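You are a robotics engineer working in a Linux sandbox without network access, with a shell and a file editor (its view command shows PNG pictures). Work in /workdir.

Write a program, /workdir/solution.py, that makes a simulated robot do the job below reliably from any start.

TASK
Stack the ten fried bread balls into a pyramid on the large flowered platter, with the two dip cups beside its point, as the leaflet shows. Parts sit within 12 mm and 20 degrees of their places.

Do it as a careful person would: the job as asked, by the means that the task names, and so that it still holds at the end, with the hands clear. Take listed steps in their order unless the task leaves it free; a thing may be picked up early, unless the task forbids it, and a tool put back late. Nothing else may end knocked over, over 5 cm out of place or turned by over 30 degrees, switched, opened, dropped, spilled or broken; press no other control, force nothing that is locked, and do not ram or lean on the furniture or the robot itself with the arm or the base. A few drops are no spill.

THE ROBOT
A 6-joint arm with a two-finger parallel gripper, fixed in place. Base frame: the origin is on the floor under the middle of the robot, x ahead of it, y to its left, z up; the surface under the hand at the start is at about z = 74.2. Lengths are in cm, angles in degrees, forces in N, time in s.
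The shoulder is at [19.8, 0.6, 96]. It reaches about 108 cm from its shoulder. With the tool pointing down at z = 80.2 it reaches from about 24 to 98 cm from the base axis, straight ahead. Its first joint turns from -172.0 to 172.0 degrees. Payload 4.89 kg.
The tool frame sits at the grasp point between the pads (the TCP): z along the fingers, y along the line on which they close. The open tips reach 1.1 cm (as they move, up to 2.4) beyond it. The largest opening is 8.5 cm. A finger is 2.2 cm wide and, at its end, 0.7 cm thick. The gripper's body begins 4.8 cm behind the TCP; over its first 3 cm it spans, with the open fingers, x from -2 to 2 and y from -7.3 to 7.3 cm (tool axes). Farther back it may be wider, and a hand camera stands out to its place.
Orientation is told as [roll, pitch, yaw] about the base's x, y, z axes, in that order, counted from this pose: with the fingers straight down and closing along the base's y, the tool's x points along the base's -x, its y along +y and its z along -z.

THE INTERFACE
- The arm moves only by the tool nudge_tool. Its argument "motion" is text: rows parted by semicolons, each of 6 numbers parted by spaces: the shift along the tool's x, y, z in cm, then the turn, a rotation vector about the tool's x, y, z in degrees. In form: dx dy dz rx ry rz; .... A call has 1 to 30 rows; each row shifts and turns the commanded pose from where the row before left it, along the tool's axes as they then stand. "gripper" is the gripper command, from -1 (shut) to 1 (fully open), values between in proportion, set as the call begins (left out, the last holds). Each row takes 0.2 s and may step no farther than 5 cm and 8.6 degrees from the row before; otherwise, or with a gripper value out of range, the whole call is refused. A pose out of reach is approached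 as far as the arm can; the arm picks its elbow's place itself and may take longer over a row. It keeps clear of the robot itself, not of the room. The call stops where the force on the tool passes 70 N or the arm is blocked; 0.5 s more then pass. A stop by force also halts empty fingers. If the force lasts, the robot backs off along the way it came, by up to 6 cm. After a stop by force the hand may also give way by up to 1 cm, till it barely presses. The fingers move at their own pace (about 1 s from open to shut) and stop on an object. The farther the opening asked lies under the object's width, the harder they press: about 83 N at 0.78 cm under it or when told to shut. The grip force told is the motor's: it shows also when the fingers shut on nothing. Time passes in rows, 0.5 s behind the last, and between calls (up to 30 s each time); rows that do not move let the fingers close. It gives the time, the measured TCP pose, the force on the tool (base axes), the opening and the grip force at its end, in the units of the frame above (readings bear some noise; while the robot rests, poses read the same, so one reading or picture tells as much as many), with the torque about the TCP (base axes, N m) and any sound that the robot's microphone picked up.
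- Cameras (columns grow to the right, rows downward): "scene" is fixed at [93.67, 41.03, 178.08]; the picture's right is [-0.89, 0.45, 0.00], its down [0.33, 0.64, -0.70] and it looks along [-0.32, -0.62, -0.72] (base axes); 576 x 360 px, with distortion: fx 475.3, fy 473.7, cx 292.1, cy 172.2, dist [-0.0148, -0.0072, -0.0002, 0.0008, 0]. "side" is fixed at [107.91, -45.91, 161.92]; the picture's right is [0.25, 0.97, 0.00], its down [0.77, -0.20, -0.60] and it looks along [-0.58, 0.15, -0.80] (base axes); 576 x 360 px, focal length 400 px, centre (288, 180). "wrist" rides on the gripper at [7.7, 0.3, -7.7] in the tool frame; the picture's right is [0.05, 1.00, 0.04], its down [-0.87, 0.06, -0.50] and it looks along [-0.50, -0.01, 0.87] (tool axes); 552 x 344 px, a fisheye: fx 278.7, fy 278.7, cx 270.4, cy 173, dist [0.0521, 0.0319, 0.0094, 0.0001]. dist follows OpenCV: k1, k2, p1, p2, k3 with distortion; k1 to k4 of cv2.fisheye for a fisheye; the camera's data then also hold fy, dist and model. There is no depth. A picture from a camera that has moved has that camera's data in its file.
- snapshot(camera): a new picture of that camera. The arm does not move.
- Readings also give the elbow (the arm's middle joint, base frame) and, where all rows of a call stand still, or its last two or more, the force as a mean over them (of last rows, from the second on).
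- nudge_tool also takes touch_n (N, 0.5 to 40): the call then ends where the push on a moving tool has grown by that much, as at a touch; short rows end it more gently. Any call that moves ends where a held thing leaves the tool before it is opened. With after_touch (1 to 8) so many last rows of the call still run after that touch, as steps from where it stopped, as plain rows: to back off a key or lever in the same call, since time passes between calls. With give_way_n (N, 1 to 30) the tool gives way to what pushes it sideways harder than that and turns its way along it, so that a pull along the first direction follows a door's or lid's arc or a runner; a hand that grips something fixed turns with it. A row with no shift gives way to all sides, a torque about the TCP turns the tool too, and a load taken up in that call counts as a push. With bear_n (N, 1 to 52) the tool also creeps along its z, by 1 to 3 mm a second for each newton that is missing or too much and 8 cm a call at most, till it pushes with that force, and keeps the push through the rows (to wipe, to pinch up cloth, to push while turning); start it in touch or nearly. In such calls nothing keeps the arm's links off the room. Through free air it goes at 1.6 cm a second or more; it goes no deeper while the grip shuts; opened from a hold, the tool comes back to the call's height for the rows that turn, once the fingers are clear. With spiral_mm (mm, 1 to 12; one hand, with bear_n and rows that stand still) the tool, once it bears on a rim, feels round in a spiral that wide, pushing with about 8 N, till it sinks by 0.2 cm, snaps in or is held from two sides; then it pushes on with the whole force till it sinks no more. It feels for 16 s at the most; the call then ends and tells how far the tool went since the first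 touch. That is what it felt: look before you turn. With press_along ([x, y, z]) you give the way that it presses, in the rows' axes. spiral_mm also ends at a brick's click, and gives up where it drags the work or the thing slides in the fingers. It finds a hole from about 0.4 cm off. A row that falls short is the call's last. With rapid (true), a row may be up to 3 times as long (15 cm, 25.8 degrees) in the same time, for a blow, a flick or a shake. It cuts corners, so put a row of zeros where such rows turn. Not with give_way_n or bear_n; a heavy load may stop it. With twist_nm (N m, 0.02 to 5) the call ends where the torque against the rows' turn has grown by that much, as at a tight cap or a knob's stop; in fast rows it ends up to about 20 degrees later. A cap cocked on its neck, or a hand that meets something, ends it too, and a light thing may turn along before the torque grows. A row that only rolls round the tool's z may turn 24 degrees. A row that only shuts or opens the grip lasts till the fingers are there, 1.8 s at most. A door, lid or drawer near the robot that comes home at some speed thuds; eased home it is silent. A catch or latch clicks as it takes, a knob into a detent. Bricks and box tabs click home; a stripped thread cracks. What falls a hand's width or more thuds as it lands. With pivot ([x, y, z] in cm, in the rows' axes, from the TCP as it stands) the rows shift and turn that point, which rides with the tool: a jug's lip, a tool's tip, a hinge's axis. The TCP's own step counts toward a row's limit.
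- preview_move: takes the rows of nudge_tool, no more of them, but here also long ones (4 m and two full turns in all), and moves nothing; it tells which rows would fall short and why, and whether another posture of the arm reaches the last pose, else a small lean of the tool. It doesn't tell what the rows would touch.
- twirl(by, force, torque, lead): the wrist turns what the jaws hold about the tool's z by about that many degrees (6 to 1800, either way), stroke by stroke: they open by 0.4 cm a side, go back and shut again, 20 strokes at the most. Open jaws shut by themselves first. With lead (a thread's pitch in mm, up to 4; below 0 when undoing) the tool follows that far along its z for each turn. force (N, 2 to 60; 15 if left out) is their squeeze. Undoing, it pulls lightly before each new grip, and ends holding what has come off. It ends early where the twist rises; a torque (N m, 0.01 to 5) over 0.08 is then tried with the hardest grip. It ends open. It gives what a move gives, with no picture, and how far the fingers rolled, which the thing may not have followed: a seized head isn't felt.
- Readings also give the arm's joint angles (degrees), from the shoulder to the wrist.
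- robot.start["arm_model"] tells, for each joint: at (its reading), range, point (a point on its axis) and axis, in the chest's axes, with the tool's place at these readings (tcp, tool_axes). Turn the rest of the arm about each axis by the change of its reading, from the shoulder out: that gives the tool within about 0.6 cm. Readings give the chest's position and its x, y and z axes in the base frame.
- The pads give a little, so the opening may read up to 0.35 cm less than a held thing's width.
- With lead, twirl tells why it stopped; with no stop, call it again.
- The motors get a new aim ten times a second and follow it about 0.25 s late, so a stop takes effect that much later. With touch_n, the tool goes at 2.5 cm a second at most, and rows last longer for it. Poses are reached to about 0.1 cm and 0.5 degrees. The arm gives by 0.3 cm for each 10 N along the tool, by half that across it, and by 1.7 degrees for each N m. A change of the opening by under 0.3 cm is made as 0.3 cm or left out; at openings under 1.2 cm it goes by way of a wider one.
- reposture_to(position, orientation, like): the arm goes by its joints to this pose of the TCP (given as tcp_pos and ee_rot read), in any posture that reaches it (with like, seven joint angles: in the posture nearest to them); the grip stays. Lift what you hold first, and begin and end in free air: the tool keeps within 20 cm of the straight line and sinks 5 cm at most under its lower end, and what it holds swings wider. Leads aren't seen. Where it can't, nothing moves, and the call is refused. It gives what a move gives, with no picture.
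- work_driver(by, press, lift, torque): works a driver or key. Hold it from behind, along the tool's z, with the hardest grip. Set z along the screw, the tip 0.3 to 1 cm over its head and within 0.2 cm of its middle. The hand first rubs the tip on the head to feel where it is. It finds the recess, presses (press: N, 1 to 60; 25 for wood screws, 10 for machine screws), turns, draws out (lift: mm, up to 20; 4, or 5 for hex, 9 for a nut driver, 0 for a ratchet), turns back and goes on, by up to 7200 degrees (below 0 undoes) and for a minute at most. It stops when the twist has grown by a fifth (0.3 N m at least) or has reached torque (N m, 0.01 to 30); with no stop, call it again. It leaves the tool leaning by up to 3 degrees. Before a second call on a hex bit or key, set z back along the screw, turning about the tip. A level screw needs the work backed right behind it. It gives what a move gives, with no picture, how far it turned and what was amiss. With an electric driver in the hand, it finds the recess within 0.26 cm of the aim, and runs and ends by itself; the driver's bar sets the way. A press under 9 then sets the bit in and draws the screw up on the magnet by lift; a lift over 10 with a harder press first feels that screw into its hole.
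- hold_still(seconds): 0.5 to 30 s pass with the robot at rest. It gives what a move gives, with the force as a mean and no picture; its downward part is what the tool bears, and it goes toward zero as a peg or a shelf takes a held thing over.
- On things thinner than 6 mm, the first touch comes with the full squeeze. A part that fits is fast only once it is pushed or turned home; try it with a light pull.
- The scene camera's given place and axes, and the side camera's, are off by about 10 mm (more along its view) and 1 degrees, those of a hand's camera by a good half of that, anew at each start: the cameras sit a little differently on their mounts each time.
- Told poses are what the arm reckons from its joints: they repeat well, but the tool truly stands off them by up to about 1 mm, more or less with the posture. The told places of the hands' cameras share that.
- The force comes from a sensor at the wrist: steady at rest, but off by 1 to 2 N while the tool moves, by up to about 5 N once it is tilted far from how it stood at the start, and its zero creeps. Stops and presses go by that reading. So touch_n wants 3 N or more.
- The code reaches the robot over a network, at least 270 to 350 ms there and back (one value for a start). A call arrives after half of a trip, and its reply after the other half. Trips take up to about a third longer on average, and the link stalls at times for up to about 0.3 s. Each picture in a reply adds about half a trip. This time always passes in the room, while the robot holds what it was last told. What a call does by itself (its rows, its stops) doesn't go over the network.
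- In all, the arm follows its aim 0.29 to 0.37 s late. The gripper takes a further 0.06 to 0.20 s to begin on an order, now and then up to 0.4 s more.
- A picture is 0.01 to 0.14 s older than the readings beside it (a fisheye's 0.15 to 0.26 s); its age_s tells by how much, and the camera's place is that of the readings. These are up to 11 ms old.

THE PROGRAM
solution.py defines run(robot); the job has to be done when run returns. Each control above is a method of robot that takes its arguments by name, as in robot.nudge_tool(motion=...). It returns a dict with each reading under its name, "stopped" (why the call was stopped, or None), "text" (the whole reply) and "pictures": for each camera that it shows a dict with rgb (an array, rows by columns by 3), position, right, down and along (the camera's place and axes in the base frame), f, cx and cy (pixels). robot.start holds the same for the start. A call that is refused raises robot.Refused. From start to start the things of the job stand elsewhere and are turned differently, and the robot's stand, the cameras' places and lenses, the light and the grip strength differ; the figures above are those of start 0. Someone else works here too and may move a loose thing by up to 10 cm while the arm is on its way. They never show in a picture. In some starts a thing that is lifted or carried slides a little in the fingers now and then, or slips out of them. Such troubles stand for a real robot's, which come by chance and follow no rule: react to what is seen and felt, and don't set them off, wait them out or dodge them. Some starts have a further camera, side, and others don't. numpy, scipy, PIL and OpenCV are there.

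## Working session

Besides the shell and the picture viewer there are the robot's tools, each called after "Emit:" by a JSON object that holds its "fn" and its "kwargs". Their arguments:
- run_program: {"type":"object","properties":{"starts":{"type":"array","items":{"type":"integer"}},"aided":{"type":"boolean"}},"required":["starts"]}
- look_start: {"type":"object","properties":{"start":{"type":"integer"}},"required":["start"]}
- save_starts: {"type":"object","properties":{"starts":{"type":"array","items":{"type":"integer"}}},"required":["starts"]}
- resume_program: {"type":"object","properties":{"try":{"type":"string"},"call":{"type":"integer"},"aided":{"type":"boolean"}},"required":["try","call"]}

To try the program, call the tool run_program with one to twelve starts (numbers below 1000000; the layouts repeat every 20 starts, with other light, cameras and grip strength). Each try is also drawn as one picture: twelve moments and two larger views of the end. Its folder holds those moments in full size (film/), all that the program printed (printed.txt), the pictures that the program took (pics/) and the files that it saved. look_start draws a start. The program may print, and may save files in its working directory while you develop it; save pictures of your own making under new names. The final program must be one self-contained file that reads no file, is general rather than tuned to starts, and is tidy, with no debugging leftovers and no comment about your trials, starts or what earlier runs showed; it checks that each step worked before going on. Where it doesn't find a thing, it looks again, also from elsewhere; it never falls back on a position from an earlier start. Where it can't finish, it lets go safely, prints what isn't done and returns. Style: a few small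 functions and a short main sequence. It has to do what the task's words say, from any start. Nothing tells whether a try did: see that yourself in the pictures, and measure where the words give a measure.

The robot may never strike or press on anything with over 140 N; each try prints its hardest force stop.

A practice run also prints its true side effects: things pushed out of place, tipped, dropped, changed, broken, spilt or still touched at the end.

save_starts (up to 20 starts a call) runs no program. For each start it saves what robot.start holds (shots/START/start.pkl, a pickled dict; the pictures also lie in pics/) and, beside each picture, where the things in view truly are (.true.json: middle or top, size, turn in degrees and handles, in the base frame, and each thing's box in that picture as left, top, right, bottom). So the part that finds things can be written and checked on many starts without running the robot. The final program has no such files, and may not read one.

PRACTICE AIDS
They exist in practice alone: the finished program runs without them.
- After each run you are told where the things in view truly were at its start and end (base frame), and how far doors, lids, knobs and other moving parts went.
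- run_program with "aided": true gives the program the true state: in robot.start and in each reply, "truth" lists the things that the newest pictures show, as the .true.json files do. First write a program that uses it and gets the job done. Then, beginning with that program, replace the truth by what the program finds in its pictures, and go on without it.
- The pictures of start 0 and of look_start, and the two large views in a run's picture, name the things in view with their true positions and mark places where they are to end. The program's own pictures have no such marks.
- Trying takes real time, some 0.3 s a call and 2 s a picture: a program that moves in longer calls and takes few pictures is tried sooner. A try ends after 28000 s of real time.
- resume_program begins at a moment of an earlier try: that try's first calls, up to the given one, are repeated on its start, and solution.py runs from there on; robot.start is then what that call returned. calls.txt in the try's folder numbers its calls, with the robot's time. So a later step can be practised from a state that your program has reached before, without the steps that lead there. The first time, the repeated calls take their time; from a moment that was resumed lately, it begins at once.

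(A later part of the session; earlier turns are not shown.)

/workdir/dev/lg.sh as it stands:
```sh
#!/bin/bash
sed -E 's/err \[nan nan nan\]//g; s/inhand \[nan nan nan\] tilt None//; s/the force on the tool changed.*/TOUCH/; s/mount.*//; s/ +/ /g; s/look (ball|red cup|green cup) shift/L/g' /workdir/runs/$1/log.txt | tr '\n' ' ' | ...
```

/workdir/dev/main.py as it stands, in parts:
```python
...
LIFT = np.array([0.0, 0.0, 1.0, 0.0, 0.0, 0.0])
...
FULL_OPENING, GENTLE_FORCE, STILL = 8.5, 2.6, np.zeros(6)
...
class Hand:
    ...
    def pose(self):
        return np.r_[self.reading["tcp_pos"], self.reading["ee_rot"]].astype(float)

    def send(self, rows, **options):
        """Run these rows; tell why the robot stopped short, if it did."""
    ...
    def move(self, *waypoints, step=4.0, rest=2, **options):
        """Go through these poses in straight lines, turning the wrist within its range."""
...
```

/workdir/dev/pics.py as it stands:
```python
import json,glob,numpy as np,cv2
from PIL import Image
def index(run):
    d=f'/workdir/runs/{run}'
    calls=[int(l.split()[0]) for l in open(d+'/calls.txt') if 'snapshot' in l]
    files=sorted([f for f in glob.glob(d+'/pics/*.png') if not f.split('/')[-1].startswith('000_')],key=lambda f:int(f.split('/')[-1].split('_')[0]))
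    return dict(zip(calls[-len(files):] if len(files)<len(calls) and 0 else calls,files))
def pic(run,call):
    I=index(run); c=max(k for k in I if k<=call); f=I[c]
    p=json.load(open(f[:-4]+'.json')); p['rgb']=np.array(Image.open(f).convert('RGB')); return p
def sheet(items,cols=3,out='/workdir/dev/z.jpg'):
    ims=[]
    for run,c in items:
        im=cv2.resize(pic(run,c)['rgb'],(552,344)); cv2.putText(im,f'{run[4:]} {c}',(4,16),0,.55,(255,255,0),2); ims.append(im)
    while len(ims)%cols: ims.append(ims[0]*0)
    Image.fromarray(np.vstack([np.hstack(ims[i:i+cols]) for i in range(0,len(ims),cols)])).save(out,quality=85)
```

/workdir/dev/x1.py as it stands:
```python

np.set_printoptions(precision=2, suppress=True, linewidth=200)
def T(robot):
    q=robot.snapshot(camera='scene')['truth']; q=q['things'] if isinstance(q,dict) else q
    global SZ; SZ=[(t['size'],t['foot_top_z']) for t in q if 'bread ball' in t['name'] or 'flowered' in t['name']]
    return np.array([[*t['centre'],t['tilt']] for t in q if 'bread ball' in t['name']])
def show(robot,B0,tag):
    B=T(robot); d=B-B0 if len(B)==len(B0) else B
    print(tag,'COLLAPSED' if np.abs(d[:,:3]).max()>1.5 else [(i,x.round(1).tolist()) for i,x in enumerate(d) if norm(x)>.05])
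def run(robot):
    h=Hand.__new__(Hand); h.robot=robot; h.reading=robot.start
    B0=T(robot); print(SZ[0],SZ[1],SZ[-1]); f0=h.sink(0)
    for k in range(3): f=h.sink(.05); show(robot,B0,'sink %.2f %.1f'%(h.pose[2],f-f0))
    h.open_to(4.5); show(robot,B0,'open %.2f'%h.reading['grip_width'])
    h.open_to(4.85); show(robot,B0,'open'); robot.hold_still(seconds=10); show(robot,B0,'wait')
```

Emit:
{"fn": "resume_program", "kwargs": {"try": "010_start44", "call": 382, "aided": true}}

```text
start 44: the program ran to its end; ended at 770 s after 14 calls; force stops 0; side effects: the hand isn't clear of fried ball; picture: runs/012_start44/film.png
truly, at the start (base frame, cm): fried bread ball middle [37.9, -44.2, 76.3], turned 83.0 degrees; fried bread ball middle [70.4, 12.8, 76.3], turned -130.0 degrees; fried bread ball middle [46.5, -43.0, 76.3], turned 60.0 degrees; fried bread ball middle [79.1, 14.5, 76.3], turned 69.0 degrees; fried bread ball middle [47.3, -36.8, 76.3], turned 38.0 degrees; fried bread ball middle [76.3, 22.8, 76.3], turned 50.0 degrees; fried bread ball middle [41.5, -32.0, 76.3], turned 140.0 degrees; fried bread ball middle [69.4, 21.2, 76.3], turned -136.0 degrees; fried bread ball middle [35.1, -38.1, 76.3], turned 108.0 degrees; fried bread ball middle [64.9, 15.8, 76.3], turned -93.0 degrees; tomato sauce cup middle [51.3, 11.0, 75.3], turned -134.0 degrees; mint chutney cup middle [27.1, -27.2, 75.3], turned -121.0 degrees; steel draining plate middle [72.0, 18.2, 74.4], turned 50.0 degrees
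truly, at the end (base frame, cm): fried bread ball middle [56.1, -14.0, 76.4], turned 113.0 degrees; fried bread ball middle [58.1, -15.9, 80.1], turned 138.0 degrees; fried bread ball middle [64.2, -11.3, 76.4], turned 91.0 degrees; fried bread ball middle [58.8, -13.1, 83.8], turned 41.0 degrees; fried bread ball middle [57.7, -18.6, 76.4], turned -11.0 degrees; fried bread ball middle [56.6, -11.2, 80.2], turned 19.0 degrees; fried bread ball middle [61.5, -12.2, 80.1], turned -102.0 degrees; fried bread ball middle [59.3, -10.4, 76.4], turned 24.0 degrees; fried bread ball middle [54.5, -9.5, 76.4], turned -132.0 degrees; tomato sauce cup middle [51.3, 11.0, 75.3], turned -134.0 degrees; mint chutney cup middle [27.1, -27.2, 75.3], turned -121.0 degrees; large flowered platter middle [57.0, -11.6, 74.6], turned -131.0 degrees; platter leaflet middle [84.3, -26.5, 87.9], turned -124.0 degrees; steel draining plate middle [43.2, -39.7, 74.4], turned 41.0 degrees; steel draining plate middle [72.0, 18.2, 74.4], turned 50.0 degrees
([4.6, 4.6, 4.5], [74.2, 78.7]) ([4.6, 4.6, 4.5], [77.6, 82.6]) ([28.2, 28.2, 1.9], [73.7, 75.6])
sink 85.33 -0.0 [(2, [0.1, 0.0, 0.0, 0.0]), (3, [0.0, 0.0, -0.1, 0.0]), (6, [0.0, 0.0, 0.0, -1.0])]
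sink 85.33 -0.2 [(2, [0.1, 0.0, 0.0, 0.0]), (3, [0.0, 0.0, -0.1, 0.0]), (6, [0.0, 0.0, 0.0, -1.0])]
sink 85.33 -0.2 [(1, [0.0, 0.0, 0.0, 1.0]), (2, [0.1, 0.0, 0.0, 0.0]), (3, [0.0, 0.0, -0.1, 0.0]), (6, [0.0, 0.0, 0.0, -1.0])]
open 4.49 [(1, [-0.1, 0.0, 0.0, 1.0]), (2, [0.2, 0.0, 0.0, 0.0]), (3, [-0.1, 0.1, -0.2, 2.0]), (6, [0.1, 0.1, -0.1, -2.0]), (8, [-0.1, 0.0, 0.0, 0.0])]
open [(1, [-0.1, 0.0, 0.0, 1.0]), (2, [0.2, 0.0, 0.0, 0.0]), (3, [-0.1, 0.1, -0.2, 3.0]), (6, [0.1, 0.1, -0.1, -2.0]), (8, [-0.1, 0.0, 0.0, 0.0])]
wait [(1, [-0.1, 0.0, 0.0, 1.0]), (2, [0.2, 0.0, 0.0, 0.0]), (3, [-0.1, 0.1, -0.2, 3.0]), (6, [0.1, 0.1, -0.1, -2.0]), (8, [-0.1, 0.0, 0.0, 0.0])]
```

```bash
cd /workdir; sed -i 's/for k in range(3): f=h.sink(.05)/for k in range(5): f=h.sink(.1)/; s/^    h.open_to(4.5);.*$//' dev/x1.py; cat dev/main.py dev/x1.py > solution.py
```

```text
(no output)
```

Emit:
{"fn": "resume_program", "kwargs": {"try": "010_start44", "call": 382, "aided": true}}

```text
start 44: the program ran to its end; ended at 774 s after 16 calls; force stops 0; side effects: the hand isn't clear of fried ball; picture: runs/013_start44/film.png
truly, at the start (base frame, cm): fried bread ball middle [37.9, -44.2, 76.3], turned 83.0 degrees; fried bread ball middle [70.4, 12.8, 76.3], turned -130.0 degrees; fried bread ball middle [46.5, -43.0, 76.3], turned 60.0 degrees; fried bread ball middle [79.1, 14.5, 76.3], turned 69.0 degrees; fried bread ball middle [47.3, -36.8, 76.3], turned 38.0 degrees; fried bread ball middle [76.3, 22.8, 76.3], turned 50.0 degrees; fried bread ball middle [41.5, -32.0, 76.3], turned 140.0 degrees; fried bread ball middle [69.4, 21.2, 76.3], turned -136.0 degrees; fried bread ball middle [35.1, -38.1, 76.3], turned 108.0 degrees; fried bread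 ball middle [64.9, 15.8, 76.3], turned -93.0 degrees; tomato sauce cup middle [51.3, 11.0, 75.3], turned -134.0 degrees; mint chutney cup middle [27.1, -27.2, 75.3], turned -121.0 degrees; steel draining plate middle [72.0, 18.2, 74.4], turned 50.0 degrees
truly, at the end (base frame, cm): fried bread ball middle [56.1, -14.0, 76.4], turned 113.0 degrees; fried bread ball middle [58.1, -16.1, 80.0], turned 140.0 degrees; fried bread ball middle [64.5, -11.1, 76.4], turned 91.0 degrees; fried bread ball middle [58.8, -13.1, 83.6], turned 41.0 degrees; fried bread ball middle [57.6, -19.0, 76.4], turned -10.0 degrees; fried bread ball middle [56.4, -11.1, 80.1], turned 19.0 degrees; fried bread ball middle [61.7, -12.1, 80.0], turned -101.0 degrees; fried bread ball middle [59.3, -10.4, 76.4], turned 24.0 degrees; fried bread ball middle [54.3, -9.2, 76.4], turned -132.0 degrees; tomato sauce cup middle [51.3, 11.0, 75.3], turned -134.0 degrees; mint chutney cup middle [27.1, -27.2, 75.3], turned -121.0 degrees; large flowered platter middle [57.0, -11.6, 74.6], turned -131.0 degrees; platter leaflet middle [84.3, -26.5, 87.9], turned -124.0 degrees; steel draining plate middle [43.2, -39.7, 74.4], turned 41.0 degrees; steel draining plate middle [72.0, 18.2, 74.4], turned 50.0 degrees
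([4.6, 4.6, 4.5], [74.2, 78.7]) ([4.6, 4.6, 4.5], [77.6, 82.6]) ([28.2, 28.2, 1.9], [73.7, 75.6])
sink 85.33 0.0 [(2, [0.1, 0.0, 0.0, 0.0]), (3, [0.0, 0.0, -0.1, 0.0]), (6, [0.0, 0.0, 0.0, -1.0])]
sink 85.23 0.4 [(1, [-0.1, 0.0, 0.0, 1.0]), (2, [0.2, 0.0, 0.0, 0.0]), (3, [0.0, 0.0, -0.2, 0.0]), (4, [0.0, -0.1, 0.0, 0.0]), (6, [0.1, 0.1, -0.1, -1.0]), (8, [-0.1, 0.1, 0.0, 0.0])]
sink 85.16 0.8 [(1, [-0.1, -0.1, 0.0, 1.0]), (2, [0.3, 0.1, 0.0, 0.0]), (3, [0.0, 0.0, -0.3, 0.0]), (4, [0.0, -0.2, 0.0, 0.0]), (5, [-0.1, 0.0, -0.1, 0.0]), (6, [0.1, 0.1, -0.1, -1.0]), (8, [-0.1, 0.1, 0.0, 0.0])]
sink 85.06 0.7 [(1, [-0.1, -0.1, 0.0, 2.0]), (2, [0.4, 0.1, 0.0, 0.0]), (3, [0.0, 0.0, -0.4, 0.0]), (4, [0.0, -0.3, 0.0, 0.0]), (5, [-0.1, 0.0, -0.1, 0.0]), (6, [0.2, 0.1, -0.1, -1.0]), (8, [-0.2, 0.2, 0.0, 0.0])]
sink 84.98 0.8 [(1, [-0.1, -0.2, -0.1, 2.0]), (2, [0.5, 0.2, 0.0, 0.0]), (3, [0.0, 0.0, -0.5, 0.0]), (4, [-0.1, -0.4, 0.0, 0.0]), (5, [-0.2, 0.1, -0.1, 0.0]), (6, [0.3, 0.1, -0.2, -1.0]), (8, [-0.3, 0.3, 0.0, 0.0])]
open [(1, [-0.1, -0.2, -0.1, 2.0]), (2, [0.5, 0.2, 0.0, 0.0]), (3, [-0.1, 0.1, -0.4, 2.0]), (4, [-0.1, -0.4, 0.0, 0.0]), (5, [-0.2, 0.1, -0.1, 0.0]), (6, [0.3, 0.2, -0.2, -2.0]), (8, [-0.3, 0.3, 0.0, 0.0])]
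wait [(1, [-0.1, -0.2, -0.1, 2.0]), (2, [0.5, 0.2, 0.0, 0.0]), (3, [-0.1, 0.1, -0.4, 2.0]), (4, [-0.1, -0.4, 0.0, 0.0]), (5, [-0.2, 0.1, -0.1, 0.0]), (6, [0.3, 0.2, -0.2, -2.0]), (8, [-0.3, 0.3, 0.0, 0.0])]
```

```bash
cd /workdir; cat > dev/x1.py <<'E'

np.set_printoptions(precision=2, suppress=True, linewidth=200)
def run(robot):
    h=Hand.__new__(Hand); h.robot=robot; h.reading=robot.start
    h.move(h.pose+1.2*LIFT)
    for k in range(16):
        h.send([np.r_[0,0,.1,0,0,0]]+[STILL]*12); a=h.reading['mean force'][2]
        q=robot.hold_still(seconds=1); r=robot.hold_still(seconds=4)
        if k==0: print(q['text'][:400])
        print('%.2f'%h.pose[2],a,[x.get('mean force',x['wrist_force'])[2] for x in (q,r)])
E
cat dev/main.py dev/x1.py > solution.py; for s in 46 54 42; do echo; echo $s; dev/lg.sh 010_start$s '2,16p' | grep -oE "^I [0-9]+|grip.*sq [0-9.]+|slid True" | tr '\n' ' ' | sed 's/I /\n/g' | cut -c1-150; done
```

```text
46

33 grip [(4.48, 0.7), (4.48, 1.3), (4.44, 1.3), (4.48, 0.7), (4.4, 1.5), (4.4, 1.5)] max 1.7 sq 0.36 
83 grip [(4.4, 1.4), (4.37, 1.9)] max 1.9 sq 0.39 
118 grip [(4.33, 1.9), (4.33, 1.9)] max 2.1 sq 0.42 
153 grip [(4.29, 2.5), (4.29, 1.9)] max 2.5 sq 0.44 
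187 grip [(4.33, 1.5), (4.33, 1.7)] max 2.2 sq 0.48 
224 grip [(4.29, 2.1), (4.29, 2.0)] max 2.8 sq 0.49 
259 grip [(4.25, 2.3), (4.25, 2.4)] max 2.7 sq 0.49 slid True 
314 grip [(4.25, 2.9), (4.25, 2.6)] max 2.9 sq 0.49 
348 grip [(4.25, 2.2), (4.25, 2.4)] max 3.4 sq 0.48 
383 grip [(4.29, 0.1), (4.29, 0.7), (4.22, 0.4), (4.22, 0.3), (4.11, 1.6), (4.11, 1.1), (4.07, 1.4), (4.07, 1.3), (4.0, 1.6), (4.0, 2.0)] max 2.0 sq 0
441 grip [(4.0, 4.7), (4.0, 5.1)] max 5.1 sq 0.69 
475 grip [(4.11, 3.5), (4.11, 3.5)] max 4.0 sq 0.65 
509 grip [(4.62, 18.0), (4.62, 17.5)] max 18.0 sq 0.65 
545 grip [(4.66, 20.4), (4.66, 19.9)] max 20.4 sq 0.65 
582 

54

33 grip [(4.29, 2.0), (4.32, 1.9)] max 2.3 sq 0.22 
69 grip [(4.16, 3.0), (4.16, 1.9)] max 3.0 sq 0.24 
105 grip [(4.29, 1.7), (4.32, 2.6)] max 2.6 sq 0.26 
141 grip [(4.19, 1.8), (4.19, 3.2)] max 3.2 sq 0.25 
177 grip [(3.71, 18.7), (4.24, 2.0)] max 18.7 sq 0.27 
214 grip [(4.08, 4.7), (4.08, 4.7)] max 5.4 sq 0.18 
249 grip [(4.29, 1.4), (4.29, 1.0), (4.19, 1.5), (4.19, 1.2)] max 1.7 sq 0.30 
290 grip [(4.08, 4.4), (4.08, 3.6)] max 4.6 sq 0.24 
323 grip [(4.45, 0.1), (4.16, 3.8)] max 3.8 sq 0.19 
358 grip [(4.24, 2.4), (4.24, 2.6)] max 2.6 sq 0.20 
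393 grip [(4.19, 2.1), (4.19, 2.6)] max 2.6 sq 0.22 
427 grip [(4.32, 18.8), (4.32, 18.7)] max 18.8 sq 0.22 
463 grip [(4.32, 18.9), (4.32, 18.5)] max 19.2 sq 0.22 
498 

42

33 grip [(4.29, 2.0), (4.29, 1.1)] max 2.0 sq 0.24 slid True 
90 grip [(4.32, 1.5), (4.32, 1.8)] max 2.2 sq 0.26 
126 grip [(4.45, 10.8), (4.29, 2.4)] max 10.8 sq 0.28 
162 grip [(4.13, 6.9), (4.13, 6.5)] max 7.1 sq 0.11 
198 grip [(4.4, 1.6), (4.4, 1.7)] max 1.7 sq 0.15 
234 grip [(4.19, 2.6), (4.19, 3.1)] max 3.5 sq 0.12 
270 grip [(4.32, 3.3), (4.32, 3.0)] max 3.3 sq 0.10 
305 grip [(4.4, 1.5), (4.4, 1.0), (4.32, 2.4), (4.32, 2.1)] max 2.4 sq 0.18 
345 grip [(4.24, 3.3), (4.24, 3.1)] max 3.7 sq 0.15 
379 grip [(4.32, 0.2), (4.35, 0.8), (4.16, 3.8), (4.16, 3.9)] max 3.9 sq 0.18 
419 grip [(4.29, 2.8), (4.29, 2.9)] max 3.0 sq 0.17 
453 grip [(3.92, 0.1), (3.92, 0.2), (3.71, 0.1), (3.71, 0.1)] max 0.2 sq 0.17 
498 grip [(4.4, 32.4), (4.4, 32.6)] max 32.6 sq 0.17 
534 grip [(4.35, 32.5), (4.35, 32.1)] max 32.5 sq 0.17 
570 
```

Emit:
{"fn": "resume_program", "kwargs": {"try": "010_start44", "call": 382}}

```text
start 44: the program ran to its end; ended at 912 s after 49 calls; force stops 0; side effects: fried ball is still touched; picture: runs/014_start44/film.png
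truly, at the start (base frame, cm): fried bread ball middle [37.9, -44.2, 76.3], turned 83.0 degrees; fried bread ball middle [70.4, 12.8, 76.3], turned -130.0 degrees; fried bread ball middle [46.5, -43.0, 76.3], turned 60.0 degrees; fried bread ball middle [79.1, 14.5, 76.3], turned 69.0 degrees; fried bread ball middle [47.3, -36.8, 76.3], turned 38.0 degrees; fried bread ball middle [76.3, 22.8, 76.3], turned 50.0 degrees; fried bread ball middle [41.5, -32.0, 76.3], turned 140.0 degrees; fried bread ball middle [69.4, 21.2, 76.3], turned -136.0 degrees; fried bread ball middle [35.1, -38.1, 76.3], turned 108.0 degrees; fried bread ball middle [64.9, 15.8, 76.3], turned -93.0 degrees; tomato sauce cup middle [51.3, 11.0, 75.3], turned -134.0 degrees; mint chutney cup middle [27.1, -27.2, 75.3], turned -121.0 degrees; steel draining plate middle [72.0, 18.2, 74.4], turned 50.0 degrees
truly, at the end (base frame, cm): fried bread ball middle [56.0, -14.0, 76.4], turned 113.0 degrees; fried bread ball middle [58.1, -16.0, 80.0], turned 139.0 degrees; fried bread ball middle [64.4, -11.2, 76.4], turned 91.0 degrees; fried bread ball middle [58.9, -13.2, 83.6], turned 40.0 degrees; fried bread ball middle [57.6, -18.9, 76.4], turned -10.0 degrees; fried bread ball middle [56.5, -11.2, 80.1], turned 19.0 degrees; fried bread ball middle [61.6, -12.2, 80.1], turned -101.0 degrees; fried bread ball middle [59.3, -10.4, 76.4], turned 24.0 degrees; fried bread ball middle [54.3, -9.3, 76.4], turned -132.0 degrees; tomato sauce cup middle [51.3, 11.0, 75.3], turned -134.0 degrees; mint chutney cup middle [27.1, -27.2, 75.3], turned -121.0 degrees; large flowered platter middle [57.0, -11.6, 74.6], turned -131.0 degrees; platter leaflet middle [84.3, -26.5, 87.9], turned -124.0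 degrees; steel draining plate middle [43.2, -39.7, 74.4], turned 41.0 degrees; steel draining plate middle [72.0, 18.2, 74.4], turned 50.0 degrees
clock: 751.6
tcp_pos: [58.84, -13.15, 86.51]
ee_rot: [-0.1, 0.3, -41.3]
wrist_force: [-0.5, 0.6, -0.8]
mean force: [-0.34, 0.38, -0.85]
moment: [-0.08, -0.07, 0.03]
grip_width: 4.2
grip_force: 3.2
joint angles: [-28.2, 18.2, 0.0, 112.7, 130.5, 90.0, 13.1]
elbow: [17.98, -5.61, 136.39]
chest position: [-0.0, -0.01, 95.99]
chest axes: [[1.0, 0.0, 0.0], [0.0, 1.0, 0.0], [0.0, 0.0, 1.0]]
86.51 -0.85 [-0.85, -0.85]
86.40 -0.6 [-0.58, -0.6]
86.26 -0.67 [-0.64, -0.68]
86.26 -0.69 [-0.67, -0.7]
86.16 -0.68 [-0.67, -0.66]
86.08 -0.44 [-0.43, -0.42]
85.93 -0.34 [-0.35, -0.39]
85.82 -0.5 [-0.51, -0.5]
85.69 -0.64 [-0.67, -0.67]
85.58 -0.58 [-0.56, -0.54]
85.58 -0.53 [-0.53, -0.52]
85.47 -0.44 [-0.44, -0.49]
85.36 -0.38 [-0.49, -0.54]
85.26 0.06 [-0.1, -0.21]
85.14 0.65 [0.48, 0.29]
85.06 0.55 [0.31, 0.1]
```

```bash
cd /workdir; dev/lg.sh 010_start46 '8p;11,12p'; echo; dev/lg.sh 010_start42 '13,14p'; echo;  dev/lg.sh 010_start43 '12,14p'; echo; dev/lg.sh 010_start48 '2,30p' | grep -E "Looking" | sed -n '1,3p;9,10p' | cut -c1-420; python - <<'E'
import sys;sys.path.insert(0,'/workdir/dev')
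from pics import *
sheet([('010_start46',c) for c in (387,428,275,277)]+[('010_start42',c) for c in (457,502)])
print([k for k in index('010_start46') if 255<k<300])
E
```

```text
I 259 t 493 filled 6 strays [] seen [0.08]  L [0.14 0.07] L [-0.04 0.05]   grip [(4.25, 2.3), (4.25, 2.4)] max 2.7 sq 0.49 pose [ 87.13 -3.68 78.41 -0.2 -0.1 -28. ] r 81.2  slid True  Looking again: the ball has slid in the fingers  down 0.61:0.1 0.52:0.1 0.51:2.9 0.52:3.1 xy [-0.06 -0.02] gf 2.3 SURVEY call 310 {'ball': 4, 'red cup': 1, 'green cup': 1} level 77.04  
I 383 t 732 filled 8 strays [] seen [0.14]  L [0.1 0.08] L [-0.01 0.02]   grip [(4.29, 0.1), (4.29, 0.7), (4.22, 0.4), (4.22, 0.3), (4.11, 1.6), (4.11, 1.1), (4.07, 1.4), (4.07, 1.3), (4.0, 1.6), (4.0, 2.0)] max 2.0 sq 0.78 pose [ 93.13 -2.57 78.37 -0.3 -0.3 -28.5 ] r 87.2  slid False   down 0.32:0.3 0.32:0.4 0.20:0.7 0.09:0.7 xy [0. 0.02] gf 1.4 
I 441 t 830 filled 9 strays [] seen [0.14]  L [0.15 0.05] L [-0.01 0.05]   grip [(4.0, 4.7), (4.0, 5.1)] max 5.1 sq 0.69 pose [ 96.75 -10.96 78.4 2.2 -5.3 -28.4 ] r 91.4  down 0.15:0.6 0.10:1.0 0.10:3.2 0.10:3.4 xy [0. 0.03] gf 4.4 

I 453 t 852 filled 10 strays [] seen [0.03]  L [0.07 0.05] L [ 0.03 -0.01]   grip [(3.92, 0.1), (3.92, 0.2), (3.71, 0.1), (3.71, 0.1)] max 0.2 sq 0.17 pose [ 56.33 -15.91 77.87 -0.1 -0.1 -46.8 ] r 52.8 Looking again: the fingers missed the red cup SURVEY call 494 {'ball': 0, 'red cup': 1, 'green cup': 1} level 77.13  
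I 498 t 928 filled 10 strays [] seen [0.15]  L [0.11 0.03] L [0.02 0.02]   grip [(4.4, 32.4), (4.4, 32.6)] max 32.6 sq 0.17 pose [ 62.54 -9.01 77.83 0.3 -0.3 -46.9 ] r 57.3  down 0.19:-0.1 0.15:-0.1 0.04:1.1 0.04:1.2 xy [ 0.03 -0.05] gf 32.5 

I 386 t 726 filled 10 strays [] seen [0.14]  L [0.05 0. ] Looking again: the red cup is not where it was SURVEY call 409 {'ball': 0, 'red cup': 1, 'green cup': 1} level 75.77  
I 413 t 778 filled 10 strays [] seen [0.21]  L [0.04 0. ] L [ 0.03 -0.02]   grip [(4.68, 19.7), (4.68, 19.5)] max 20.2 sq 0.25 pose [ 29.6 -29.51 76.52 0.6 -0.1 -39.3 ] r 37.8  down 0.12:-0.1 0.00:-0.1 -0.01:2.8 -0.01:3.0 xy [ 0.04 -0.03] gf 19.6 
I 450 t 846 filled 11 strays [] seen [0.11]  L [0.06 0.04] L [ 0.04 -0.04]   grip [(4.64, 20.1), (4.64, 20.2)] max 20.2 sq 0.25 pose [ 58.08 -8.34 76.59 0. -0.2 -39. ] r 52.7  down -0.49:0.4 -0.49:0.3 -0.49:3.3 -0.49:3.2 xy [ 0.03 -0.04] gf 19.4 

I 139 t 266 filled 3 strays [] seen [0.14]  L [ 0.01 -0.13] L [-0.12 0.05]   grip [(4.28, 0.8), (4.28, 1.8)] max 1.8 sq 0.31 pose [ 36.41 -53.12 77.26 0.2 -0.1 -26.3 ] r 61.2  slid True  Looking again: the ball has slid in the fingers Looking again: stopped in row 4: the held thing left the tool; the commanded pose is now the measured one SURVEY call 189 {'ball': 7, 'red cup': 1, 'green cup': 1} level 75.90  
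I 507 t 956 filled 10 strays [] seen [0.11]  L [0.08 0.09] L [-0.01 -0.01]   grip [(4.43, 21.3), (4.43, 21.7)] max 21.7 sq 0.32 pose [ 67.63 -4.94 76.75 0.1 0. -26.9 ] r 61.8 Looking again: the platter has moved  down 0.26:0.7 0.12:1.0 0.09:3.2 0.09:3.6 xy [ 0.06 -0.02] gf 21.6 SURVEY call 562 {'ball': 0, 'red cup': 1, 'green cup': 1} level 75.90  
I 566 t 1068 filled 10 strays [] seen [0.12]  L [0.08 0.1 ] L [ 0.03 -0.02]   grip [(4.43, 22.1), (4.43, 21.8)] max 22.1 sq 0.32 pose [ 67.7 -4.95 76.65 0.1 -0.2 -26.2 ] r 61.9 Looking again: the platter has moved  down 0.13:0.4 0.02:1.0 0.01:3.9 0.01:4.2 xy [ 0.03 -0.02] gf 21.9 SURVEY call 622 {'ball': 0, 'red cup': 1, 'green cup': 1} level 75.90  
I 911 t 1728 filled 10 strays [] seen [0.15]  L [0.12 0.11] L [-0.04 -0.01]   grip [(4.36, 16.5), (4.36, 16.3)] max 16.5 sq 0.32 pose [ 62.69 -5.95 76.68 -0.4 -0.1 -26.2 ] r 57.0 Looking again: the platter has moved  down 0.10:-0.6 0.02:0.8 0.02:2.8 0.02:2.7 xy [-0.04 0. ] gf 16.0 SURVEY call 967 {'ball': 0, 'red cup': 1, 'green cup': 1} level 75.90  
I 971 t 1844 filled 10 strays [] seen [0.14]  L [0.12 0.09] L [-0.03 0. ]   grip [(4.36, 16.3), (4.36, 15.9)] max 16.3 sq 0.32 pose [ 62.51 -5.97 76.74 0. 0. -26.9 ] r 56.8 Looking again: the platter has moved  down 0.23:-0.4 0.11:-0.4 0.07:1.5 0.07:1.8 xy [ 0.03 -0.04] gf 15.5 Not done. Not in place: red cup, green cup END calls 1008 cpu 46 
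[257, 259, 261, 263, 273, 275, 292, 294, 296, 298]
```

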